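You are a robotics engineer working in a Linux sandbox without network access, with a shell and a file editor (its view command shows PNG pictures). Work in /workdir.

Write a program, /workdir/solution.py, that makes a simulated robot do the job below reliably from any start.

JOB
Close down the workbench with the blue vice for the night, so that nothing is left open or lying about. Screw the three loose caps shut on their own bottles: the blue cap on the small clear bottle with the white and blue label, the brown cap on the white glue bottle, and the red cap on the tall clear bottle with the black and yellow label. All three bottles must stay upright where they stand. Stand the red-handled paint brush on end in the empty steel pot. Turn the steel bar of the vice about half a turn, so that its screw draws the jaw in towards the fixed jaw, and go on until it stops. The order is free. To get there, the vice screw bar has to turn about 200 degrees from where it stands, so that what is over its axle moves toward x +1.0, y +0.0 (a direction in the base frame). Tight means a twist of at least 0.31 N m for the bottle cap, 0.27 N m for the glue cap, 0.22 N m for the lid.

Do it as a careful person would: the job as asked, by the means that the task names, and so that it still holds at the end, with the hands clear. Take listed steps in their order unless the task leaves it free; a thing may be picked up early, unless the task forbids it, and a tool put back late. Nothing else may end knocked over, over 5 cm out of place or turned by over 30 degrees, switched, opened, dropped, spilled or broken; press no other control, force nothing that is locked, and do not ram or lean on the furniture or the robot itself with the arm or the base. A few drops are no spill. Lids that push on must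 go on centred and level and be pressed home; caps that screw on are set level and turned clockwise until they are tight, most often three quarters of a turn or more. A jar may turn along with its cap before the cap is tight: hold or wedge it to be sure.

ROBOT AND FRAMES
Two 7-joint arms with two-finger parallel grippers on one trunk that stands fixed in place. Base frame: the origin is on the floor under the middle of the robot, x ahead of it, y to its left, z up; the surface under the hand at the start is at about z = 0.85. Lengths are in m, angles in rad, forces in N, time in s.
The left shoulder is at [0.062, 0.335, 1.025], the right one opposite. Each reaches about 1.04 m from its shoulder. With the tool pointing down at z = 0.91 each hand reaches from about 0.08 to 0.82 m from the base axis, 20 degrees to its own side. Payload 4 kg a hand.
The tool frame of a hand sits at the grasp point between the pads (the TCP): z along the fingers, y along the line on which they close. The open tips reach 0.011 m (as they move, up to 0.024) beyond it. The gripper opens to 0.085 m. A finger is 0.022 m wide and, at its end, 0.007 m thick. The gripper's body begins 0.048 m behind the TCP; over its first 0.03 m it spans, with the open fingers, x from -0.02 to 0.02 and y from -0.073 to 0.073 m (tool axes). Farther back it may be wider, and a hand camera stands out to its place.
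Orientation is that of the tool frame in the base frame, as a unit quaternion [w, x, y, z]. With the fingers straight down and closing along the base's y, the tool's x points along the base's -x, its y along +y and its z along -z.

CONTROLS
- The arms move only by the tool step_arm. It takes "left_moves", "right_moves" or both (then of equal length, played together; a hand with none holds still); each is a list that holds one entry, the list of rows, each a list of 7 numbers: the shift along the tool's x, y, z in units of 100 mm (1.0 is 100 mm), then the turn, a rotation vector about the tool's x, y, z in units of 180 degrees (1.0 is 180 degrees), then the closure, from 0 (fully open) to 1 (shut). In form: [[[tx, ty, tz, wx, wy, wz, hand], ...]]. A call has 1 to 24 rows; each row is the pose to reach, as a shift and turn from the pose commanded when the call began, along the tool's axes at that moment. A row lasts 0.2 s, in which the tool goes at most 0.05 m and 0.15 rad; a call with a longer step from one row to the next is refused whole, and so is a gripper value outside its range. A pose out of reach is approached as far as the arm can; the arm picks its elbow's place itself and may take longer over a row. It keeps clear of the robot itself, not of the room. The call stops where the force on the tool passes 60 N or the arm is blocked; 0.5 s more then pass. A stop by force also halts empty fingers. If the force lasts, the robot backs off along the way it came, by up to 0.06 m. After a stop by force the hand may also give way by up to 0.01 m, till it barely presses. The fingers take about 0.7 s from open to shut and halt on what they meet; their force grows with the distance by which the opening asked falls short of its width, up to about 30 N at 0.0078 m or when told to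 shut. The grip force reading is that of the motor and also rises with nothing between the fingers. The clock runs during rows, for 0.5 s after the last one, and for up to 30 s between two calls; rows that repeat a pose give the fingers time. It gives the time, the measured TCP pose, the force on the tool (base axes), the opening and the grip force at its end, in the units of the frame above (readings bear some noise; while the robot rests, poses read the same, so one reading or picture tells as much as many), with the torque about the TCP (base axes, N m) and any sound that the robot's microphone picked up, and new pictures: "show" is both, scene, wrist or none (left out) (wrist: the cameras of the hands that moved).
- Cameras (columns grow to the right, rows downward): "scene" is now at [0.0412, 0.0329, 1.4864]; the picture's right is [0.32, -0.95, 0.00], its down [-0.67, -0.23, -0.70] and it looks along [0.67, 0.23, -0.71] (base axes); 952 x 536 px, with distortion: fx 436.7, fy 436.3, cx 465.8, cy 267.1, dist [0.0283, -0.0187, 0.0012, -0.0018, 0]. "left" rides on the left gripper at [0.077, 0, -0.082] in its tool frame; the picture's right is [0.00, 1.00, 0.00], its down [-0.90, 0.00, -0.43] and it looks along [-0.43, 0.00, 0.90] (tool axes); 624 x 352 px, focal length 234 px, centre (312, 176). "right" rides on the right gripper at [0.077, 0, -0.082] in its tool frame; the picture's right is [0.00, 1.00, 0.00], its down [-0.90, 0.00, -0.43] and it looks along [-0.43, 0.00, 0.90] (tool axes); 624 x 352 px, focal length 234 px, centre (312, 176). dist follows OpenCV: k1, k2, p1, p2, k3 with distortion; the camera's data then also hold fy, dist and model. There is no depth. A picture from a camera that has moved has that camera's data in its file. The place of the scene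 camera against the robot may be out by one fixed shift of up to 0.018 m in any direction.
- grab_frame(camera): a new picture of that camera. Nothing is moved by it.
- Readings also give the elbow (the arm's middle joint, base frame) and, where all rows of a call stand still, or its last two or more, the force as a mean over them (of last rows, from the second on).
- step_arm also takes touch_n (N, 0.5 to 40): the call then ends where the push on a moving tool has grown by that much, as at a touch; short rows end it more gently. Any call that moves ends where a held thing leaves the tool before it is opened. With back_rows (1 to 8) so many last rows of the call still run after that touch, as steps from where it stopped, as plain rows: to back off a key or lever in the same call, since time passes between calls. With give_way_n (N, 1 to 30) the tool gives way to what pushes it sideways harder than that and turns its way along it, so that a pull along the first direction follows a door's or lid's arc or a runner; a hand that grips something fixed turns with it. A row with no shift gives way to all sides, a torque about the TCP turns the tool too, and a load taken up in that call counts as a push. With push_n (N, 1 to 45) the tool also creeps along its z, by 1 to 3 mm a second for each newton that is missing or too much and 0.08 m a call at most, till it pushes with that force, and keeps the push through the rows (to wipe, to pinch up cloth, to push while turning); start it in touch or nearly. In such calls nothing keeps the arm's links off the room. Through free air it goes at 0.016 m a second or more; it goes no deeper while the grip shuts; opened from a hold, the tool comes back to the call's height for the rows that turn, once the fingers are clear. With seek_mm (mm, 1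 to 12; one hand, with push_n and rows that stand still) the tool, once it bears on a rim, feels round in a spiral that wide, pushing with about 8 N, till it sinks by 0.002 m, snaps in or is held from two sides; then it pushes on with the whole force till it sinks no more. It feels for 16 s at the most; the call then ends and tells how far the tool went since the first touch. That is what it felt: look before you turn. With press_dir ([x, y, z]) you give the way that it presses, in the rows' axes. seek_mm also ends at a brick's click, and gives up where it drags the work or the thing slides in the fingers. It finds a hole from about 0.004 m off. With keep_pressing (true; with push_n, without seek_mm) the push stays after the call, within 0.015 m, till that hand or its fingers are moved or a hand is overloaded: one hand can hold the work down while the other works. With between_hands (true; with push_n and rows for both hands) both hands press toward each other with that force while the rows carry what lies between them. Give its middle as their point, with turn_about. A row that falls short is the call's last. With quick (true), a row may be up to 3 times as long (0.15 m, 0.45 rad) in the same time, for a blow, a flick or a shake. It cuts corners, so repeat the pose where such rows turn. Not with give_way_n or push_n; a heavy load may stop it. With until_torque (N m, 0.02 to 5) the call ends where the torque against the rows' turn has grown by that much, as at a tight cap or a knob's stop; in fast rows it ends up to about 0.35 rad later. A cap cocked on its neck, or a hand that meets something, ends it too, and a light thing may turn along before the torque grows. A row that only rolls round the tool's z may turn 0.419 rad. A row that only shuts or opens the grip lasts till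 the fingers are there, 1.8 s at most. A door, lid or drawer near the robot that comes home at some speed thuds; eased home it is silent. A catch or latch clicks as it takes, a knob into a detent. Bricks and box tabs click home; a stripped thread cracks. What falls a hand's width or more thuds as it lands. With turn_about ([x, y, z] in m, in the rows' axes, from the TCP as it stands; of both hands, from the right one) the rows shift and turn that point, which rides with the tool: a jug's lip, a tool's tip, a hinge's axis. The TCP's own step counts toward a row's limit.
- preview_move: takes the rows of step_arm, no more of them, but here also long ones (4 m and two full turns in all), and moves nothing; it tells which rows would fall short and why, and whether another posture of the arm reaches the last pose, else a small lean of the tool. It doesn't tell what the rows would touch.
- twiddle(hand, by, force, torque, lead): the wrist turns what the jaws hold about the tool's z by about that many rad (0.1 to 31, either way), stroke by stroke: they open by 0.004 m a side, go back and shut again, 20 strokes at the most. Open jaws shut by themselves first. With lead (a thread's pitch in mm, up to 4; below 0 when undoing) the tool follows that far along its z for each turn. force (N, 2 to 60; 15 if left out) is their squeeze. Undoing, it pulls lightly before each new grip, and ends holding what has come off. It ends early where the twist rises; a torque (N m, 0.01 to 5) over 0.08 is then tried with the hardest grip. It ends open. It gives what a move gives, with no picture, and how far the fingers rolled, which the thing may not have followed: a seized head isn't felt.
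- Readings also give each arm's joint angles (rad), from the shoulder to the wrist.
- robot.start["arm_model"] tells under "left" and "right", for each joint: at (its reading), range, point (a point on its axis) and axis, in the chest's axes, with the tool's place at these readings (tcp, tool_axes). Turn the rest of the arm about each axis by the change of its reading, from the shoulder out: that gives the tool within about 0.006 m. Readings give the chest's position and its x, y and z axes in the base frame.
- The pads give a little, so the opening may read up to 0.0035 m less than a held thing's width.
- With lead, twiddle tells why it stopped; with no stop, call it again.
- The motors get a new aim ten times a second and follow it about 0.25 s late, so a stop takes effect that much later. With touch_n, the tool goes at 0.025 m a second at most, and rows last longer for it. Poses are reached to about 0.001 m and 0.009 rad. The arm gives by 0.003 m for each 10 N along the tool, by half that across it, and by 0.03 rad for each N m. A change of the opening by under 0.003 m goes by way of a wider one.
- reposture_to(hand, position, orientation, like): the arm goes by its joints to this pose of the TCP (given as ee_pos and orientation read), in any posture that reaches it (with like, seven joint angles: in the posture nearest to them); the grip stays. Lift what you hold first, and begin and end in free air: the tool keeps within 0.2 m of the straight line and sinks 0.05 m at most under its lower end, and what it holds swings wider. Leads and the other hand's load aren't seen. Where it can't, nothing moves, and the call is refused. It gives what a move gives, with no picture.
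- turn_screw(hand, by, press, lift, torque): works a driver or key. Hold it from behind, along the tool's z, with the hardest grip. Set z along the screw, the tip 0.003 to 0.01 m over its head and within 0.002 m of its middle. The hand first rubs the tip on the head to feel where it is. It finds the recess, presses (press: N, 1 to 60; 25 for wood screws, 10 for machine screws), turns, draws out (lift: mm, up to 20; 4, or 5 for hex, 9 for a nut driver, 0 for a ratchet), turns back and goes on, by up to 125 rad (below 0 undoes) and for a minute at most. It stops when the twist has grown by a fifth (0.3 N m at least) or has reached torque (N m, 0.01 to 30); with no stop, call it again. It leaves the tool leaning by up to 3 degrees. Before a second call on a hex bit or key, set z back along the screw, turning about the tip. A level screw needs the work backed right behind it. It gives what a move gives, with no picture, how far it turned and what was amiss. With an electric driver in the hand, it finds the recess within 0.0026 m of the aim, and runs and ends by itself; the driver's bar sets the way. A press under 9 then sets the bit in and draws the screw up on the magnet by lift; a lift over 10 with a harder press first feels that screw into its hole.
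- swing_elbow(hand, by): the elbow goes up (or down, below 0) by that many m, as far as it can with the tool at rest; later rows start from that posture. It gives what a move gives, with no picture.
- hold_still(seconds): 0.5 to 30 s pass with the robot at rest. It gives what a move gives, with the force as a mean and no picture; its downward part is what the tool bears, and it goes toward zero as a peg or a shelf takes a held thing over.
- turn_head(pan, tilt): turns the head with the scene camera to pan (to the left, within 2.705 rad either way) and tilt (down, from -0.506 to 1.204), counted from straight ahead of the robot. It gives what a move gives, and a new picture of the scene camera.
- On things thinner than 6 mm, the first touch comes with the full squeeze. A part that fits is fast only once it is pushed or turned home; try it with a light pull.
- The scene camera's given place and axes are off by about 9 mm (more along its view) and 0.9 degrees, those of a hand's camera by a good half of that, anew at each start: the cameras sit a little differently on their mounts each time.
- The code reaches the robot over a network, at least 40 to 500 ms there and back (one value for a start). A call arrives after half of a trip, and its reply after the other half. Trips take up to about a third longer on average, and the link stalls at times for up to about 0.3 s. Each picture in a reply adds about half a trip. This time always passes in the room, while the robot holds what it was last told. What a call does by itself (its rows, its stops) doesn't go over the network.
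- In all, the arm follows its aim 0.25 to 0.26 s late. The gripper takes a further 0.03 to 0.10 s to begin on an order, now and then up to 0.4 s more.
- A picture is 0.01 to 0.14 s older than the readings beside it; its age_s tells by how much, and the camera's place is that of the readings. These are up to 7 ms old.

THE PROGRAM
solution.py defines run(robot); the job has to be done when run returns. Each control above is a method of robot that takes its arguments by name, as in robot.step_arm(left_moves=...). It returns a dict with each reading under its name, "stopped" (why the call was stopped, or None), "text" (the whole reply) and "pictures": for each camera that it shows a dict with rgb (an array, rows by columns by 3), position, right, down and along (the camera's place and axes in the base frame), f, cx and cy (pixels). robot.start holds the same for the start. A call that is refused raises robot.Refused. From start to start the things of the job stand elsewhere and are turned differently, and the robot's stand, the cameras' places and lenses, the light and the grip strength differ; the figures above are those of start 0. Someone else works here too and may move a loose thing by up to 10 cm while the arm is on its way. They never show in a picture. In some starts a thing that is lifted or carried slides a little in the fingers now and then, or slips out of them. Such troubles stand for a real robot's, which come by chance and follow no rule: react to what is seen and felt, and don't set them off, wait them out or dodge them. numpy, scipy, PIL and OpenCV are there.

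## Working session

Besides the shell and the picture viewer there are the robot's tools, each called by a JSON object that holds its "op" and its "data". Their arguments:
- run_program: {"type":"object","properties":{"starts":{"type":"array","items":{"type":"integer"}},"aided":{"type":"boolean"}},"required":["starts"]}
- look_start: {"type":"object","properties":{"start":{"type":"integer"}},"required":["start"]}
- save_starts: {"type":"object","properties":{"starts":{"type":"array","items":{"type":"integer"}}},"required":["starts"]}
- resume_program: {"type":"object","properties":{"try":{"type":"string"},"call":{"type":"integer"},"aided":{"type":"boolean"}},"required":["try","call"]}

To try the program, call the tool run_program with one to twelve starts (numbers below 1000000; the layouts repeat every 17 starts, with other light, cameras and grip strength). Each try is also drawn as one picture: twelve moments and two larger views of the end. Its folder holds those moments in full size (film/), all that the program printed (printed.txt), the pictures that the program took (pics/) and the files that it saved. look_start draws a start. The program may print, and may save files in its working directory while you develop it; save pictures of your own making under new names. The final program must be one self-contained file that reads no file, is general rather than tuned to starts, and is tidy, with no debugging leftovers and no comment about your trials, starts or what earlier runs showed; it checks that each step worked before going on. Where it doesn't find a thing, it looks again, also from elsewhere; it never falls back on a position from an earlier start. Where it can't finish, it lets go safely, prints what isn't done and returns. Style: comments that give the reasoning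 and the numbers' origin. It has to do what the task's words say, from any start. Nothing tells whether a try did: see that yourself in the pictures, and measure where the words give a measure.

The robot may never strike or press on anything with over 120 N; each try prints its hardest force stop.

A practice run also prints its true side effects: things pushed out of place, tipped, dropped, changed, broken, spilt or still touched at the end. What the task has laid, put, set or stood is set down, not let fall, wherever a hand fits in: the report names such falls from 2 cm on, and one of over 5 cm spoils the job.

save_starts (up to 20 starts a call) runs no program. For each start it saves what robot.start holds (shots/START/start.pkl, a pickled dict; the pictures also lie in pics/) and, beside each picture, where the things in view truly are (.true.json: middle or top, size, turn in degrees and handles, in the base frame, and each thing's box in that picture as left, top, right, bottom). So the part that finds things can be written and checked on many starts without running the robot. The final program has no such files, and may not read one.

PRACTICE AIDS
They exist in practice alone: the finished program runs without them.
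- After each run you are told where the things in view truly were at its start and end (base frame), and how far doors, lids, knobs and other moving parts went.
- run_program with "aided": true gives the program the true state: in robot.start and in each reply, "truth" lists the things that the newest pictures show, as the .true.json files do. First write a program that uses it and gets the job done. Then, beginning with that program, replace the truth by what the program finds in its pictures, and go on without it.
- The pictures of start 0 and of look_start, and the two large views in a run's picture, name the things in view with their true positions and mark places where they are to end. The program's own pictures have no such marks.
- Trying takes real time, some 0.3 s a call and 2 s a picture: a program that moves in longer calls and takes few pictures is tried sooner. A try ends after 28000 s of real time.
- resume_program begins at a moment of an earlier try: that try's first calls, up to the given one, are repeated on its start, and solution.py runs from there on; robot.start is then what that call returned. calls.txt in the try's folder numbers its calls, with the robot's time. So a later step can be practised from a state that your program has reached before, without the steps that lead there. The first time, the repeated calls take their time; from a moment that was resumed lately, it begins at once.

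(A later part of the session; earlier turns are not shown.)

```bash
cd /workdir/dev; cat arm.py cam.py
```

```text
from plan import *

# ------------------------------------------------------------------ moving the arms

ROW_SHIFT, ROW_TURN = 0.04, 0.13  # a row may take 0.05 m and 0.15 rad; the rest is room for lag
MOST_ROWS = 24


class Trouble(Exception):
    """A step did not work out; the job it belongs to is begun again from a safe state."""


class Arm:
    """One arm: its latest readings, what it holds, and its moves, all given in the base frame."""

    def __init__(self, body, side):
        self.body, self.room, self.side = body, body.room, side
        start = body.robot.start
        self.chain = Chain(start["arm_model"][side], np.array(start["chest position"]), start["chest axes"])
        self.opening = FULL_OPEN  # as asked; width is what the fingers read
        self.holds, self.style, self.release = None, None, FULL_OPEN  # what, how, and the opening that frees it
        self.load = ()  # balls in tool axes, for a held thing that is loose
        self.retreat = []  # poses that lead back out of the present approach
        # At home it is high up in front of its shoulder: out of the head camera's way, its own camera on the bench.
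        self.home = np.array([0.15 if side == "left" else -0.3, -0.3, 0, 1.2, 0, 1.5, 0])

    def read(self, reply):
        self.p, self.q, quaternion, self.force, self.moment, self.width = (
            np.array(reply[f"{self.side}_{key}"], float)
            for key in ("ee_pos", "joint angles", "orientation", "ft_force", "moment", "grip_width"))
        self.rot = Rotation.from_quat(np.roll(quaternion, -1)).as_matrix()

    @property
    def other(self):
        return self.body.arms[self.body.arms[0] is self]

    @property
    def hand(self):
        return hand_balls(float(np.clip(self.width, 0, FULL_OPEN)), self.load)

    @property
    def balls(self):
        return arm_balls(self.chain, self.q, self.hand)

    def is_at(self, q):
        return np.linalg.norm(self.chain.forward(q)[0] - self.p) < 0.005 and np.abs(q - self.q).max() < 0.25

    def play(self, poses, opening=None, **options):
        """Runs through poses and tells why it was stopped, if it was.

        Rows count from the commanded pose, which friction keeps up to 2 mm from the true one. Giving
        them as differences from the measured pose keeps that error from adding up.
        """
        self.opening = self.opening if opening is None else opening
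        for first in range(0, len(poses), MOST_ROWS):
            rows = [[*self.rot.T @ (p - self.p) * 10, *rotvec(self.rot.T @ rot) / np.pi, 1 - self.opening / FULL_OPEN]
                    for p, rot in poses[first:first + MOST_ROWS]]
            reply = self.body.call("step_arm", **{self.side + "_moves": [np.array(rows).tolist()]}, **options)
            if reply["stopped"]:
                return reply["stopped"]
        return None

    def go(self, *poses, step=ROW_SHIFT, **options):
        """Straight lines from pose to pose."""
        rows, (p0, rot0) = [], (self.p, self.rot)
        for p, rot in poses:
            spin = rotvec(rot @ rot0.T)
            count = int(max(np.linalg.norm(p - p0) / step, np.linalg.norm(spin) / ROW_TURN)) + 1
            rows += [(p0 + (p - p0) * s, turn(spin * s) @ rot0) for s in np.arange(1, count + 1) / count]
            p0, rot0 = p, rot
        return self.play(rows, **options)

    def shift(self, by, **options):
        return self.go((self.p + by, self.rot), **options)

    def trim(self, p, rot, within=0.0005):
        """Takes out what friction leaves of a move, and insists that the pose was reached."""
        for _ in range(4):
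            if np.linalg.norm(p - self.p) < within and np.linalg.norm(rotvec(rot @ self.rot.T)) < 0.012:
                return
            if np.linalg.norm(p - self.p) > 0.012 or self.go((p, rot)):
                break
        if np.linalg.norm(p - self.p) > within + 0.002:
            raise Trouble(f"the {self.side} hand did not get to its place")

    def approach(self, *poses, within=0.0005):
        """Goes in among the things, ready to stop at a touch."""
        if self.go(*poses, touch_n=10):
            raise Trouble(f"the {self.side} hand met something on its way in")
        self.trim(*poses[-1], within)

    def rest(self, rows=2, **options):
        """Stands still; the force is then read as a mean."""
        return self.play([(self.p, self.rot)] * rows, **options)

    def grip(self, opening):
        self.rest(1, opening=float(np.clip(opening, 0, FULL_OPEN)))

    def let_go(self):
        self.grip(self.release)
        self.holds, self.load = None, ()

    def twist(self, centre):
        """Torque on the hand about the upright line through centre."""
        return self.moment[2] + np.cross(self.p - centre, self.force)[2]

    def back_out(self):
        if self.retreat:
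            self.go(*self.retreat)
        self.retreat = []

    def swing(self, goal, splits=2):
        """One straight joint move; the controller refuses wide arcs, so those go in halves."""
        p, rot = self.chain.forward(goal)[:2]
        quaternion = np.roll(Rotation.from_matrix(rot).as_quat(), 1)
        try:
            reply = self.body.robot.reposture_to(hand=self.side, position=p.tolist(), orientation=quaternion.tolist(),
                                                 like=goal.tolist())
        except self.body.robot.Refused as refusal:
            if not splits:
                raise Trouble(f"the {self.side} arm cannot swing there: {refusal}") from None
            for stage in (0.5 * (self.q + goal), goal):
                self.swing(stage, splits - 1)
            return
        self.body.note(reply)
        if reply["stopped"]:
            raise Trouble(f"the {self.side} arm was stopped on its way: {reply['stopped']}")

    def travel(self, goal):
        """Takes the arm to a posture, round the things and the other arm."""
        self.back_out()
        if self.is_at(goal):
            return
        way = Way(self.chain, self.room, self.q, goal, self.hand, self.other.balls).find()
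        if way is None:
            raise Trouble(f"no free way for the {self.side} arm")
        for q in way:
            self.swing(q)

    def park(self):
        self.travel(self.home)


class Body:
    """The robot with its two arms, which every reply brings up to date."""

    def __init__(self, robot, room):
        self.robot, self.room = robot, room
        self.arms = [Arm(self, "left"), Arm(self, "right")]
        self.note(robot.start)

    def note(self, reply):
        self.reply = reply
        for arm in self.arms:
            arm.read(reply)
        return reply

    def call(self, control, **arguments):
        try:
            return self.note(getattr(self.robot, control)(**arguments))
        except self.robot.Refused as refusal:
            raise Trouble(f"{control} was refused: {refusal}") from None
from functools import cached_property
from itertools import combinations
import cv2
from scipy.optimize import least_squares
from arm import *

# ------------------------------------------------------------------ pictures and cameras

COLOURS = ("red", "brown", "blue", "yellow", "green", "pale", "dark", "dim")
WOOD = np.log(np.float32([176, 143, 94]))  # the bench in a usual light; each camera then measures its own
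COARSE = 3  # what hides what is worked out for every third pixel


def sample(image, pixels, method=cv2.INTER_LINEAR):
    """Lookup at any array of pixels; zero outside the picture."""
    flat = pixels.reshape(-1, 2).astype(np.float32)
    padded = np.concatenate([flat, np.zeros((-len(flat) % 1024, 2), np.float32)]).reshape(-1, 1024, 2)
    out = cv2.remap(image, padded, None, method)
    return out.reshape((-1,) + image.shape[2:])[:len(flat)].reshape(pixels.shape[:-1] + image.shape[2:])


def blur(image, sigma):
    return cv2.GaussianBlur(image, (0, 0), sigma)


def ramp(value, low, high):
    return np.clip((value - low) / (high - low), 0, 1)


def bench_grid(room, step):
    """Points on the part of the bench that the arms can reach."""
    origin, axes = room.frame("vice")
    u, v = np.meshgrid(np.arange(BENCH[0], 0.76, step), np.arange(BENCH[2], BENCH[3], step), indexing="ij")
    return origin + np.stack([u, v], -1) @ axes[:, :2].T


class Camera:
    """What is learnt about a camera: how it really sits on its mount, and how it shows the bench's colour."""

    def __init__(self, picture, arm=None):
        # A hand camera is placed from the TCP's reading, which is what the moves go by.
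        self.arm, self.seat = arm, (picture["position"] - arm.p) @ arm.rot if arm else None
        self.mount = np.zeros(6)  # shift and turn in its own axes
        self.wood = WOOD

    def measure_wood(self, views, room):
        """Most of what shows of the bench is bare wood; the dark fingers in front of it are left out."""
        points = bench_grid(room, 0.01).reshape(-1, 3)
        light = np.vstack([sample(np.log(view.rgb.astype(np.float32) + 8), view.project(points)) for view in views])
        self.wood = np.median(light[light[:, 1] > 3.9], 0)


class View:
    """One picture, and where the arms were when it was taken."""

    def __init__(self, camera, picture, balls):
        self.camera, self.balls, self.rays = camera, balls, None
        self.rgb = np.ascontiguousarray(picture["rgb"])
        arm = camera.arm
        self.given = arm.p + arm.rot @ camera.seat if arm else np.array(picture["position"], float)
        axes = np.column_stack([picture["right"], picture["down"], picture["along"]])
        self.given_axes = Rotation.from_matrix(axes).as_matrix()
        self.focal = np.array([picture["f"], picture.get("fy", picture["f"])], np.float32)
        # The centre is given from the picture's corner; array indices count from a pixel's middle.
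        self.centre = np.array([picture["cx"], picture["cy"]], np.float32) - 0.5
        self.dist = np.array(picture.get("dist", np.zeros(5)), np.float32)

    def place(self, mount=None):
        mount = self.camera.mount if mount is None else mount
        return self.given + self.given_axes @ mount[:3], self.given_axes @ turn(mount[3:])

    def project(self, points):
        """Pixels of base-frame points; those behind or far beside the view land outside."""
        origin, axes = self.place()
        x, y, z = np.moveaxis((points - origin).astype(np.float32) @ axes.astype(np.float32), -1, 0)
        x, y = x / np.maximum(z, 1e-3), y / np.maximum(z, 1e-3)
        r2 = np.minimum(x * x + y * y, 9)
        if self.dist.any():
            k1, k2, p1, p2, k3 = self.dist
            gain = 1 + np.where(r2 < 2, r2 * (k1 + r2 * (k2 + r2 * k3)), 0) + 2 * p1 * y + 2 * p2 * x
            x, y = x * gain + p2 * r2, y * gain + p1 * r2
        return np.where((z > 0.005)[..., None], np.stack([x, y], -1) * self.focal + self.centre, -999)

    def slopes(self, pixels):
        """Ray directions of pixels in the camera's own axes."""
        xy = (np.asarray(pixels, float) - self.centre) / self.focal
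        if self.dist.any():
            xy = cv2.undistortPoints(xy.reshape(-1, 1, 2), np.eye(3), self.dist).reshape(xy.shape)
        return np.concatenate([xy, np.ones_like(xy[..., :1])], -1)

    def on_bench(self, slopes, mount=None):
        origin, axes = self.place(mount)
        rays = slopes @ axes.T
        return origin + rays * ((BENCH_Z - origin[2]) / np.minimum(rays[..., 2:], -1e-3))

    def depths(self, balls):
        """How far it is to the nearest of the arms and these balls, for every COARSE-th pixel."""
        origin, axes = self.place()
        if self.rays is None:
            rows, cols = np.mgrid[:self.rgb.shape[0]:COARSE, :self.rgb.shape[1]:COARSE]
            self.rays = unit(self.slopes(np.stack([cols, rows], -1))).astype(np.float32)
        depth = np.full(self.rays.shape[:2], 9.0, np.float32)
        for ball in np.vstack([self.balls, np.reshape(balls, (-1, 4))]):
            centre = ((ball[:3] - origin) @ axes).astype(np.float32)
            distance = np.linalg.norm(centre)
            if centre[2] > 0.4 * distance - ball[3] and distance > ball[3] + 0.012:  # not the camera's own case
                np.minimum(depth, distance, out=depth, where=self.rays @ centre > np.sqrt(distance ** 2 - ball[3] ** 2))
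        return depth

    @cached_property
    def colours(self):
        """How much each pixel has of each colour, one map under the other.

        Colours are measured against the bench's, in logarithms, which takes out light and colour cast.
        Bare wood keeps within 0.06 of zero in both tints; anything grey or white lies near -0.12.
        """
        light = np.log(self.rgb.astype(np.float32) + 8) - self.camera.wood
        bright, warm, yellow = light.mean(-1), light[..., 0] - light[..., 1], light[..., 1] - light[..., 2]
        tinted = np.maximum(yellow, 0)
        maps = dict(red=ramp(warm - 0.8 * tinted, 0.05, 0.45),
                    brown=ramp(warm + 0.4 * yellow, 0.06, 0.3) * ramp(warm - 0.8 * yellow, 0.45, 0.25) * ramp(warm, 0.04, 0.12),
                    blue=ramp(-warm - yellow, 0.28, 0.8),
                    yellow=ramp(yellow - 2 * np.abs(warm), 0.15, 0.55),
                    green=ramp(np.minimum(-warm, yellow), 0.0, 0.3),
                    pale=ramp(-warm - yellow, 0.03, 0.19) * ramp(-warm - yellow, 0.7, 0.4) * ramp(bright, -0.9, -0.6),
                    dark=ramp(bright, -0.4, -1.0) * ramp(np.maximum(np.abs(warm), np.abs(yellow)), 0.45, 0.25),
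                    dim=ramp(bright, 0.6, -0.9))
        return np.vstack([blur(maps[colour], 0.7) for colour in COLOURS]).astype(np.float32)

    def tint(self, colour, points):
        return sample(np.split(self.colours, len(COLOURS))[COLOURS.index(colour)], self.project(points))


GRAIN_STEP, PATCH = 0.0015, 18  # the bench is compared in patches of 55 mm, about a hand camera's pixel fine


def grain(view, grid):
    """The wood's pattern as this view shows it on the grid, and where it does show it."""
    pixels = view.project(grid)
    light = np.log(view.rgb.astype(np.float32) + 8)
    tint = sample(blur(np.diff(light), 1.5), pixels)
    origin = view.place()[0]
    sharp = ((grid - origin) ** 2).sum(-1) / (origin[2] - BENCH_Z) / view.focal[0] < 0.004
    shown = (sample(np.ones_like(light[..., 0]), pixels) > 0.99) & sharp
    pattern = sample(light.mean(-1), pixels)
    shown &= pattern > 3.8
    if not shown.any():
        return pattern, shown.astype(np.float32)
    shown &= np.abs(tint - np.median(tint[shown], 0)).max(-1) < 0.13
    shown = cv2.erode(cv2.morphologyEx(shown.astype(np.float32), cv2.MORPH_CLOSE, np.ones((3, 3))), np.ones((5, 5)))
    fine, coarse = (blur(pattern * shown, sigma) / np.maximum(blur(shown, sigma), 1e-3) for sigma in (1, 4))
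    return (fine - coarse) * shown, shown


def pair_patches(first, second, search):
    """Grid cells that show the same wood in two views, to a fraction of a cell."""
    both, edge = cv2.blur(first[1] * second[1], (2 * PATCH + 1,) * 2), PATCH + search
    pairs = []
    for row, col in product(*(range(edge, size - edge - 1, 28) for size in both.shape)):
        if both[row, col] < 0.8:
            continue
        fit = cv2.matchTemplate(second[0][row - edge:row + edge + 1, col - edge:col + edge + 1],
                                first[0][row - PATCH:row + PATCH + 1, col - PATCH:col + PATCH + 1], cv2.TM_CCOEFF_NORMED)
        peak = np.array(np.unravel_index(fit.argmax(), fit.shape))
        if fit.max() < 0.55 or peak.min() == 0 or peak.max() == 2 * search:
            continue
        near = fit[peak[0] - 1:peak[0] + 2, peak[1] - 1:peak[1] + 2]
        twist = (near[2, 2] + near[0, 0] - near[0, 2] - near[2, 0]) / 4
        bend = np.array([[np.diff(near[:, 1], 2)[0], twist], [twist, np.diff(near[1], 2)[0]]])
        if np.linalg.eigvalsh(bend)[1] < -0.01:  # straight grain fixes one direction only
            slope = np.array([near[2, 1] - near[0, 1], near[1, 2] - near[1, 0]]) / 2
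            pairs.append([(row, col), (row, col) + peak - search - np.linalg.solve(bend, slope)])
    return np.reshape(pairs, (-1, 2, 2))


def calibrate(views, room):
    """Finds each camera's mount error: with the right ones, all views put the wood's grain in the same place.

    Gives the number of matched patches and their typical miss in metres.
    """
    grid = bench_grid(room, GRAIN_STEP)
    cell = np.array([grid[1, 0], grid[0, 1]]) - grid[0, 0]
    cameras = list(dict.fromkeys(view.camera for view in views))
    for search, loss in ((22, "soft_l1"), (6, "cauchy"), (3, "cauchy")):  # 22 cells are twice the worst error
        patterns, matches = {view: grain(view, grid) for view in views}, []
        for pair in combinations(views, 2):
            points = grid[0, 0] + pair_patches(*(patterns[view] for view in pair), search) @ cell
            if len(points):
                matches.append([(view, view.slopes(view.project(points[:, k]))) for k, view in enumerate(pair)])

        def misses(x):
            mounts = dict(zip(cameras, x.reshape(-1, 6)))
            apart = [np.subtract(*(view.on_bench(slopes, mounts[view.camera]) for view, slopes in match))[:, :2].ravel()
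                     for match in matches]
            # The errors are known to be of the order of 10 mm and 0.02 rad.
            return np.concatenate([1000 * part for part in apart] + [(x.reshape(-1, 6) / np.repeat([0.02, 0.04], 3)).ravel()])

        fit = least_squares(misses, np.concatenate([camera.mount for camera in cameras]), loss=loss, f_scale=0.5, x_scale=0.01)
        for camera, mount in zip(cameras, fit.x.reshape(-1, 6)):
            camera.mount = mount
    return len(fit.fun) // 2, np.median(np.abs(fit.fun)) / 1000
```

```bash
cd /workdir/dev; cat find.py eyes.py
```

```text
from cam import *

# ------------------------------------------------------------------ how the things look

# A thing is described by probes on its outlines and on the edges of its colours. A probe asks how much
# more of its colour there is a little inside than a little outside. It is a row of: its point, the way
# inwards, how far in it may go, the normals of the two faces that meet there, colour and weight.
# It counts when exactly one of these faces is turned to the camera. Round things have their x axis
# turned to the camera.


def probes(colour, points, inward, depth, face=Z, other=0 * Z, weight=1.0):
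    columns = [np.broadcast_to(part, np.shape(points)) for part in (points, inward, face, other)]
    extras = np.broadcast_to([depth, COLOURS.index(colour), weight], np.shape(points))
    return np.hstack(columns + [extras]).astype(np.float32)


def circle(count, span=np.pi):
    return about(Z, span * (2 * np.arange(count) + 1 - count) / count)[:, :, 0]


def sides(colour, radii, heights, weight=1.0):
    """The left and right outline; from the usual distances the line of sight grazes at about 83 degrees."""
    out = np.repeat(about(Z, [1.45, -1.45])[:, :, 0], len(heights), 0)
    points = out * np.resize(radii, len(out))[:, None] + np.outer(np.tile(heights, 2), Z)
    return probes(colour, points, -out, 0.5 * np.min(radii), X, weight=weight)


def hem(colour, radius, z, inward, weight=1.0):
    """The near half of a level edge on a round wall; the colour reaches inward (up, or down if negative) from it."""
    out = circle(7, 1.3)
    return probes(colour, radius * out + z * Z, np.sign(inward) * Z, abs(inward) / 2, out, weight=weight)


def band(colour, radius, low, high, weight=1.0):
    return np.vstack([hem(colour, radius, low, high - low, weight), hem(colour, radius, high, low - high, weight)])


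def drum(colour, radius, low, high, weight=1.0):
    """A cylinder of one colour all over."""
    out, depth = circle(16), min(radius, high - low) / 2
    rims = [probes(colour, radius * out + z * Z, -out - face, depth, face, out, weight) for z, face in ((high, Z), (low, -Z))]
    return np.vstack(rims + [sides(colour, radius, np.linspace(low, high, 4)[1:-1], weight)])


def disc(colour, radius, z, weight=1.0, count=12):
    out = circle(count)
    return probes(colour, radius * out + z * Z, -out, radius / 2, weight=weight)


def ring(colour, radius, z, thick, span=np.pi, weight=1.0):
    """A thin hoop, probed from both sides along the way that is across it in the picture."""
    out = circle(int(4.5 * span), span)
    across = out - np.outer(out[:, 0], Z)
    return np.vstack([probes(colour, radius * out + z * Z + 0.4 * thick * way, -way, 0.4 * thick, X, weight=weight)
                      for way in (across, -across)])


def outline(colour, corners, z, depth, step=0.012, weight=1.0):
    """Level edges from corner to corner, with the colour on their left."""
    rows = []
    for a, b in zip(corners, corners[1:]):
        a, b = np.append(a, z), np.append(b, z)
        count = int(np.linalg.norm(b - a) / step) + 1
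        points = a + np.outer((np.arange(count) + 0.5) / count, b - a)
        rows.append(probes(colour, points, np.cross(Z, unit(b - a)), depth, weight=weight))
    return np.vstack(rows)


def block(colour, box, step=0.03):
    """The twelve edges of a box."""
    ends, rows = np.reshape(box, (3, 2)), []
    for k, first, second in product(range(3), (0, 1), (0, 1)):
        i, j = (k + 1) % 3, (k + 2) % 3
        count = int(np.ptp(ends[k]) / step) + 1
        points = np.outer(ends[k, 0] + np.ptp(ends[k]) * (np.arange(count) + 0.5) / count, np.eye(3)[k])
        points[:, i], points[:, j] = ends[i, first], ends[j, second]
        face, other = (2 * first - 1) * np.eye(3)[i], (2 * second - 1) * np.eye(3)[j]
        rows.append(probes(colour, points, -face - other, 0.012, face, other, min(np.ptp(ends[k]) / count / 0.02, 1)))
    return np.vstack(rows)


def moved(rows, by):
    return rows + np.append(by, np.zeros(12)).astype(np.float32)


def mirrored(half):
    """Corners of an outline that is the same on both sides of the x axis, from those on its right."""
    return half + [(x, -y) for x, y in half[::-1]]


class Look:
    """A thing's probes, and the score from which it counts as seen: about half of what it usually gets."""

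    def __init__(self, sure, *parts, round=True):
        self.sure, self.rows, self.round = sure, np.vstack(parts), round


HANDLE = [(-0.08, -0.001), (-0.075, -0.0075), (-0.068, -0.0102), (-0.056, -0.0108), (-0.04, -0.0087),
          (-0.024, -0.007), (-0.012, -0.01), (-0.002, -0.014), (0.012, -0.0168)]
BRISTLES = [(0.039, 0.0), (0.039, -0.018), (0.076, -0.018), (0.076, -0.001)]
DOG_HOLES = [moved(disc("dark", 0.009, 0.0, count=4), (u, 0.128, 0)) for u in (0.17, 0.29, 0.41, 0.53, 0.65)]
LOOKS = {
    "vice": Look(0.15, block("blue", (-0.085, 0.085, 0.069, 0.197, 0.0, 0.013)),
                 block("blue", (-0.071, 0.071, 0.049, 0.102, 0.1, 0.124)),
                 block("blue", (-0.037, 0.037, 0.017, 0.189, 0.028, 0.076)), *DOG_HOLES, round=False),
    "spray can": Look(0.3, drum("red", 0.0315, 0.146, 0.2), band("green", 0.0315, 0.114, 0.145)),
    "tin": Look(0.2, drum("pale", 0.054, 0.05, 0.118), disc("brown", 0.016, 0.118)),
    "tall bottle": Look(0.15, band("yellow", 0.038, 0.113, 0.14), band("dark", 0.038, 0.0225, 0.112),
                        sides("dark", 0.038, (0.04, 0.065, 0.09)), ring("red", 0.0162, 0.2205, 0.004)),
    "small bottle": Look(0.2, band("blue", 0.029, 0.08, 0.0895), sides("pale", 0.029, (0.03, 0.045, 0.06, 0.072)),
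                         hem("pale", 0.028, 0.002, 0.02), ring("blue", 0.0137, 0.1305, 0.0025)),
    "glue bottle": Look(0.18, band("brown", 0.026, 0.0255, 0.036), hem("pale", 0.026, 0.078, 0.02),
                        hem("pale", 0.026, 0.0255, -0.02), sides("pale", (0.026, 0.0235, 0.019), (0.083, 0.092, 0.101)),
                        ring("dim", 0.0135, 0.111, 0.0025, 2.0), disc("dim", 0.0102, 0.1285)),
    "pot": Look(0.28, disc("dark", 0.0275, POT_HEIGHT, count=20)),
    "brush": Look(0.25, outline("red", mirrored(HANDLE), 0.007, 0.004), outline("dark", mirrored(BRISTLES), 0.007, 0.008),
                  round=False),
    # A cap's edges are rounded, so it looks a little smaller than it is.
    **{name: Look(0.35, drum(name.split()[0], cap.radius - 0.0005, 0.0, 0.93 * cap.height)) for name, cap in CAPS.items()},
}
BAR_LOOK = Look(0.3, sides("pale", 0.0042, np.outer((1, -1), np.linspace(0.022, 0.078, 8)).ravel()))
HANDLE_LOOK = Look(0.2, sides("red", 0.0075, np.linspace(0.095, 0.145, 8)))  # of a brush that stands on its bristles


def occluders(room, but):
    """All known things but one, roughly, as balls."""
    balls = []
    for name, place in room.at.items():
        low = 0.0
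        for radius, top in OUTLINES.get(name, []) if name != but else []:
            heights = np.linspace(low + 0.3 * radius, top - 0.3 * radius, int((top - low) / radius) + 2)
            balls += [(*place[:2], BENCH_Z + z, radius) for z in heights]
            low = top
    if "vice" in room.at and but not in ("vice", "bar"):
        origin, axes = room.frame("vice")
        shape = [(0, 0.06, 0.06, 0.05), (0, 0.1, 0.07, 0.05), (0, 0.155, 0.04, 0.05)]
        shape += [(u, 0.076, 0.11, 0.027) for u in (-0.055, -0.02, 0.02, 0.055)]
        balls += [(*origin + axes @ ball[:3], ball[3]) for ball in shape]
    return balls


class Match:
    """How well a thing at given poses fits some pictures: 1 if every probe in sight sees full contrast."""

    def __init__(self, look, views, balls=()):
        self.look, self.views = look, [(view, view.depths(balls)) for view in views]

    def tally(self, origin, axes, reach):
        """For a stack of poses, the contrast and the weight of what is in sight, in whole views."""
        point, inward, face, other, extras = np.split(self.look.rows, 5, axis=1)
        depth, colour, weight = extras.T
        contrast, seen = np.zeros(len(origin)), np.zeros(len(origin))
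        for view, depths in self.views:
            eye = view.place()[0] - origin
            frame = np.broadcast_to(axes, (len(origin), 3, 3))
            if self.look.round:
                across = unit(np.cross(frame[:, :, 2], eye))
                frame = np.stack([np.cross(across, frame[:, :, 2]), across, frame[:, :, 2]], -1)
            eye = np.einsum("ki,kij->kj", eye, frame).astype(np.float32)
            distance = np.linalg.norm(eye, axis=-1, keepdims=True)
            # A probe that points along the line of sight is foreshortened: it reaches farther and counts less.
            squat = np.sqrt(np.maximum((inward ** 2).sum(-1) - (eye @ inward.T / distance) ** 2, 0.1))
            count = (eye @ face.T > (point * face).sum(-1)) != (eye @ other.T > (point * other).sum(-1))
            count = count * weight * np.minimum(squat, 1)
            whole = np.maximum(count.sum(-1), 1)
            offset = (np.maximum(reach, 1.3 * distance / view.focal[0]) / squat)[..., None]  # never under a pixel
            local = np.stack([point + np.minimum(offset, depth[:, None]) * inward, point - offset * inward])
            pixels = view.project(origin[:, None] + local @ np.swapaxes(frame, -1, -2))
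            count = count * (sample(depths, pixels / COARSE, cv2.INTER_NEAREST)
                             > np.linalg.norm(eye[:, None] - point, axis=-1)).all(0)
            pixels[..., 1] += colour * len(view.rgb)
            inside, outside = sample(view.colours, pixels)
            contrast += (count * (inside - outside)).sum(-1) / whole
            seen += count.sum(-1) / whole
        return contrast, seen

    def score(self, origin, axes, reach):
        """A glimpse proves little, so a share of all the views counts against every pose."""
        parts = [self.tally(origin[k:k + 2000], axes if axes.ndim == 2 else axes[k:k + 2000], reach)
                 for k in range(0, len(origin), 2000)]
        contrast, seen = np.hstack(parts)
        return contrast / (seen + 0.1 + 0.15 * len(self.views))


def climb(score, x, scales, first, last):
    """Improves each row of x by steps that halve from first to last (in metres, times scales)."""
    moves = np.array(list(product((0, -1, 1), repeat=len(scales)))) * scales
    step = first
    while True:
        for _ in range(4):
            tries = x[:, None] + step * moves
            worth = score(tries.reshape(-1, len(scales)), step).reshape(tries.shape[:2])
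            x = tries[np.arange(len(x)), worth.argmax(1)]
            if not worth.argmax(1).any():
                break
        step /= 2
        if step < last:
            return x, worth.max(1)


def standing(places):
    """Poses of things on the bench at places (x, y) or (x, y, yaw)."""
    origin = np.column_stack([places[:, :2], np.full(len(places), BENCH_Z)])
    return origin, about(Z, places[:, 2]) if places.shape[1] > 2 else np.eye(3)


def rolling(cap, places):
    """Poses of a cap on its side at places (x, y, the heading of its closed end)."""
    axes = about(Z, places[:, 2]) @ ON_SIDE
    return standing(places)[0] + cap.radius * Z - cap.height / 2 * axes[:, :, 2], axes


def spread(*spans):
    """All combinations of values from -span to span, for each (span, step)."""
    return np.array(list(product(*(step * np.arange(-int(span / step), int(span / step) + 1) for span, step in spans))))


def search(match, tries, step, pose=standing, doubt=0.0):
    """The best fit that can be reached from tries, which lie step apart; gives it and its score.

    A try is two shifts and any number of turns. doubt is what each metre away from all zeros costs.
    """
    def score(x, reach):
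        return match.score(*pose(x), reach) - doubt * np.linalg.norm(x / scales, axis=-1)

    scales = np.append((1.0, 1.0), np.full(tries.shape[1] - 2, 1 / np.linalg.norm(match.look.rows[:, :3], axis=1).mean()))
    worth, starts = score(tries, step), []
    for _ in range(6):
        starts.append(tries[worth.argmax()])
        worth[np.linalg.norm(wrap(tries - starts[-1]) / scales, axis=-1) < 2.5 * step] = -1
    found, worth = climb(score, np.array(starts), scales, step / 2, step / 4)
    found, worth = climb(score, found[[worth.argmax()]], scales, step / 8, 0.0002)
    return found[0], float(match.score(*pose(found), 0.002)[0])
from contextlib import suppress
from functools import partial
from find import *

# ------------------------------------------------------------------ looking

MOVE_RANGE = 0.12  # someone may move a thing by 0.1 m

# Views round the bench: the arm, where it looks (u, v), its heading against the bench, and its lean.
# They overlap, and differ enough in direction to tell a camera's shift from its turn.
TOUR = [("right", 0.20, 0.08, 0.0, 25), ("right", 0.64, 0.24, 0.3, 45), ("right", 0.28, 0.50, 1.2, 45),
        ("left", 0.20, 0.40, 0.0, 25), ("left", 0.64, 0.36, -0.2, 45), ("left", 0.33, 0.08, -1.0, 45)]


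class Missing(Trouble):
    """A thing cannot be found from anywhere, so another attempt would be in vain."""


class Eyes:
    """Keeps the room up to date from the three cameras."""

    def __init__(self, body):
        self.body, self.room = body, body.room
        pictures = body.robot.start["pictures"]
        self.cameras = {arm.side: Camera(pictures[arm.side], arm) for arm in body.arms}
        self.cameras["scene"] = Camera(pictures["scene"])
        self.lost = set()  # things that are not where the room has them; those places are still kept clear

    def views(self, reply, held=None):
        balls = np.vstack([arm.balls if arm.holds != held else arm_balls(arm.chain, arm.q, hand_balls(arm.width))
                           for arm in self.body.arms])
        return [View(self.cameras[name], picture, balls) for name, picture in reply["pictures"].items()]

    def look(self, *cameras, held=None):
        """New views, from all cameras if none is named; held is a thing in the hand that is to be seen."""
        return [view for name in cameras or self.cameras for view in self.views(self.body.robot.grab_frame(camera=name), held)]

    def look_at(self, arm, target, distance, name=None, heading=None, lean=45):
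        """Moves a free hand to where it sees target; gives its view, or none if it cannot get there."""
        options = view_options(arm, self.room, target, distance, name)
        if len(options):
            worth = merit(options, arm.q) - np.abs(options.lean - np.radians(lean)) - np.abs(options.distance / distance - 1)
            worth -= np.abs(wrap(options.yaw - heading)) if heading is not None else 0
            with suppress(Trouble):
                arm.travel(options.q[worth.argmax()])
                return self.look(arm.side)
        return []

    def tour(self):
        """Views from all round the bench, taken from above everything on it."""
        origin, axes = self.room.frame("vice")
        views, self.room.unknown = [], True
        for arm in self.body.arms[::-1]:
            if arm.holds:
                continue
            with suppress(Trouble):
                if not arm.other.holds:
                    arm.other.park()
            for side, u, v, heading, lean in TOUR:
                if side == arm.side:
                    views += self.look_at(arm, origin + axes @ (u, v, 0), 0.53, None, self.room.at["vice"][2] + heading, lean)
            with suppress(Trouble):
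                arm.park()
        self.room.unknown = False
        return views + self.look()

    def find_vice(self, views):
        """The vice gives the bench's place. The cameras do not agree yet, so each view is searched by itself.

        The job has the top of the bar move ahead, which leaves less than half a turn for the vice's heading.
        """
        tries = spread((0.7, 0.02), (0.9, 0.02), (1.4, 0.17)) + (0.45, 0, 0)
        origin, axes = standing(tries)
        blue = origin[:, None] + np.array([(0, 0.04, 0.08), (0, 0.13, 0.08), (0.06, 0.14, 0.013), (-0.06, 0.14, 0.013)]) @ np.swapaxes(axes, 1, 2)
        place, score = max((search(Match(LOOKS["vice"], [view]), tries[np.argsort(-view.tint("blue", blue).sum(-1))[:2000]], 0.02)
                            for view in views), key=lambda found: found[1])
        if score > LOOKS["vice"].sure:
            self.room.at["vice"] = place

    def survey(self):
        """Finds the bench, learns how the cameras sit, and finds the things."""
        self.find_vice(self.views(self.body.reply))
        views = [view for view in self.views(self.body.reply) if view.camera.arm]
        for pan in (0.0, -0.8, 0.8):
            if "vice" not in self.room.at:
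                for arm in self.body.arms:
                    arm.park()
                self.find_vice(self.views(self.body.call("turn_head", pan=pan, tilt=0.85)) + self.look("left", "right"))
        if "vice" not in self.room.at:
            raise Missing("the vice is nowhere to be seen")
        # The head stays like this from now on, so that one correction covers all of its camera's errors.
        origin, axes = self.room.frame("vice")
        x, y, z = origin + axes @ (0.2, 0.28, 0) - HEAD[:3]
        self.body.call("turn_head", pan=float(np.arctan2(y, x)), tilt=float(np.arctan2(-z, np.hypot(x, y))))
        views += self.tour()
        for camera in self.cameras.values():
            camera.measure_wood([view for view in views if view.camera is camera], self.room)
        calibrate(views, self.room)
        tries = self.room.at["vice"] + spread((0.04, 0.01), (0.04, 0.01), (0.12, 0.06))
        self.room.at["vice"] = search(Match(LOOKS["vice"], views), tries, 0.01)[0]
        for name in list(LOOKS)[1:]:
            self.hunt(name, views)

    def match(self, name, views):
        return Match(LOOKS[name], views, occluders(self.room, name))

    def confirm(self, name, views, span=0.012, share=1.0):
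        """Looks for a thing close to its place, which is brought up to date if it is there."""
        place, pose, lie = self.room.at[name], standing, self.room.lie.get(name, UPRIGHT)
        if abs(lie[2, 2]) < 0.5:
            place, pose = np.append(place, np.arctan2(lie[1, 2], lie[0, 2])), partial(rolling, CAPS[name])
        tries = place + spread((span, 0.004), (span, 0.004), (0.2, 0.1))[:, :len(place)]
        place, score = search(self.match(name, views), np.unique(tries, axis=0), 0.004, pose)
        if score > share * LOOKS[name].sure:
            self.enter(name, place, lie)
        return score > share * LOOKS[name].sure

    def hunt(self, name, views, within=np.inf):
        """Looks for a thing all over the bench, or within a distance of its last place."""
        points = bench_grid(self.room, 0.006).reshape(-1, 3)
        if within < np.inf:
            points = points[np.linalg.norm(points[:, :2] - self.room.at[name][:2], axis=1) < within]
        # Not inside another thing: the brown dot on the tin's lid, for one, would pass for a cap.
        low = np.column_stack([points + 0.008 * Z, np.full(len(points), 0.004)])[:, None]
        points = points[self.room.gap(low, ignore=(name, "bench", "clutter", *self.lost)) > 0]
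        match, best = self.match(name, views), []
        if name != "brush":
            best.append(search(match, points[:, :2], 0.006))
        if name == "brush" or name in CAPS:
            # Long things are tried at every heading, but only where their colour shows most.
            colour = COLOURS[int(match.look.rows[0, 13])]
            points = points[np.argsort(-sum(view.tint(colour, points + 0.01 * Z) for view in views))[:500]]
            tries = np.array([(x, y, yaw) for x, y, _ in points for yaw in np.arange(-np.pi, np.pi, np.pi / 20)])
            place, score = search(match, tries, 0.006, partial(rolling, CAPS[name]) if name in CAPS else standing)
            best.append((place, score - 0.03 * (name in CAPS)))  # one more number to fit with gains about that much
        place, score = max(best, key=lambda found: found[1])
        if score > match.look.sure:
            self.enter(name, place)
        return score > match.look.sure

    def enter(self, name, place, lie=UPRIGHT):
        if name in CAPS:
            self.room.lie[name] = about(Z, place[2]) @ ON_SIDE if len(place) > 2 else lie
            place = place[:2]
        self.room.at[name] = place
        self.lost.discard(name)

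    def glance(self):
        """Checks that the loose things are still where they were, and follows those that are not."""
        views = self.look()
        for name in set(self.room.at) - {"vice"} - self.lost - ({"pot"} if self.room.brush_in_pot else set()):
            in_sight = self.match(name, views).tally(*standing(self.room.at[name][None]), 0.0)[1][0] > 0.8
            if in_sight and not self.confirm(name, views) and not self.hunt(name, views, MOVE_RANGE):
                if not self.confirm(name, views, share=0.6):
                    self.lost.add(name)

    def knows(self, name):
        return name in self.room.at and name not in self.lost

    def require(self, name):
        if not (self.knows(name) or self.hunt(name, self.look()) or self.hunt(name, self.tour())):
            raise Missing(f"the {name} is nowhere to be seen")

    def pinpoint(self, arm, name):
        """Finds a thing that a hand is about to reach, with the other cameras' help if its own is not enough."""
        views = self.look(arm.side)
        if self.confirm(name, views):
            return True
        views += self.look("scene", arm.other.side)
        if self.confirm(name, views) or self.hunt(name, views, MOVE_RANGE):
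            return True
        if arm.other.is_at(arm.other.home):
            views += self.look_at(arm.other, np.append(self.room.at[name][:2], BENCH_Z + 0.05), 0.4, name)
            arm.other.park()
        if self.confirm(name, views) or self.hunt(name, views, MOVE_RANGE) or self.confirm(name, views, share=0.6):
            return True
        self.lost.add(name)
        return False

    def in_hand(self, arm, cameras, origin, axes, tries, step):
        """Where a held thing is, given where the grip ought to have left it, in tool axes; None if it is not seen.

        It may have slid along the pads (x, z), swung between them, and turned about its own z axis.
        The grip is known better than one picture can tell, so it stands unless it fits clearly worse.
        """
        pivot = (tip_reach(arm.width) - PAD_INSET) * Z

        def in_tool(x):
            swing = about(Y, x[:, 2:3].sum(-1)) @ about(axes[:, 2], x[:, 3:].sum(-1))
            return pivot + x[:, :2] @ (X, Z) + swing @ (origin - pivot), swing @ axes

        def pose(x):
            origins, frames = in_tool(x)
            return arm.p + origins @ arm.rot.T, arm.rot @ frames

        match = Match(LOOKS[arm.holds], self.look(*cameras, held=arm.holds))
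        x, score = search(match, tries, step, pose, doubt=4.0)
        if match.score(*pose(0 * x[None]), 0.002)[0] > 0.8 * score:
            x = 0 * x
        return [part[0] for part in in_tool(x[None])] if score > 0.7 * match.look.sure else None

    def held_cap(self, arm):
        """The middle of the held cap's rim in tool axes, or None."""
        rot = attitude(0.0, *arm.style)
        rim = -cap_pose(CAPS[arm.holds], np.zeros(3), rot, arm.style[0]) @ rot
        seen = self.in_hand(arm, [arm.side], rim, rot.T, spread((0.008, 0.002), (0.008, 0.002)), 0.002)
        return seen and seen[0]

    def held_brush(self, arm):
        """The end of the held brush's bristles and its direction, in tool axes, or None."""
        p, rot = brush_pose(np.zeros(3), arm.style[0], 0.0, *arm.style[1:])
        tries = spread((0.012, 0.006), (0.012, 0.006), (1.5, 0.1), (0.3, 0.1))
        seen = self.in_hand(arm, [], (BENCH_Z * Z - p) @ rot, rot.T, tries, 0.006)
        return seen and (seen[0] + seen[1] @ (BRUSH_HALF, 0, 0.006), seen[1][:, 0])

    def capped(self, name):
        """Whether a bottle's cap is on its neck, between resting on the thread and a turn further down."""
        bottle = BOTTLES[name]
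        rim = np.append(self.room.at[name], BENCH_Z + bottle.top - CAPS[bottle.cap].sink - 0.002)
        match = Match(LOOKS[bottle.cap], self.look(), occluders(self.room, name))
        origins = rim + spread((0.004, 0.002), (0.004, 0.002), (0.002, 0.002))
        return match.score(origins, UPRIGHT, 0.002).max() > 0.7 * match.look.sure

    def potted(self):
        """Whether the brush's handle stands out of the pot; it may lean on the rim."""
        def pose(x):
            lean = turn(np.column_stack([x[:, 2:], np.zeros(len(x))]))
            return np.column_stack([x[:, :2], np.zeros(len(x))]) + mouth - POT_HEIGHT * lean[:, :, 2], lean

        mouth = np.append(self.room.at["pot"], BENCH_Z + POT_HEIGHT)
        match = Match(HANDLE_LOOK, self.look(), occluders(self.room, "pot"))
        return search(match, spread(*[(0.021, 0.007)] * 2, *[(0.5, 0.1)] * 2), 0.007, pose)[1] > match.look.sure

    def bar_angle(self, arm):
        """How far the bar is from level, up to half a turn, counted from its end that points along the bench."""
        origin, axes = self.room.frame("vice")
        angle, drawn = (spread((np.pi / 2, 0.02), (0.004, 0.002)) + (np.pi / 2, 0.001)).T
        origins = origin + AXLE_Z * Z + np.outer(drawn, axes[:, 1])
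        scores = Match(BAR_LOOK, self.look(arm.side)).score(origins, axes @ about(Y, np.pi / 2 - angle), 0.003)
        if scores.max() < BAR_LOOK.sure:
            raise Trouble("the vice's bar cannot be made out")
        return angle[scores.argmax()]
```

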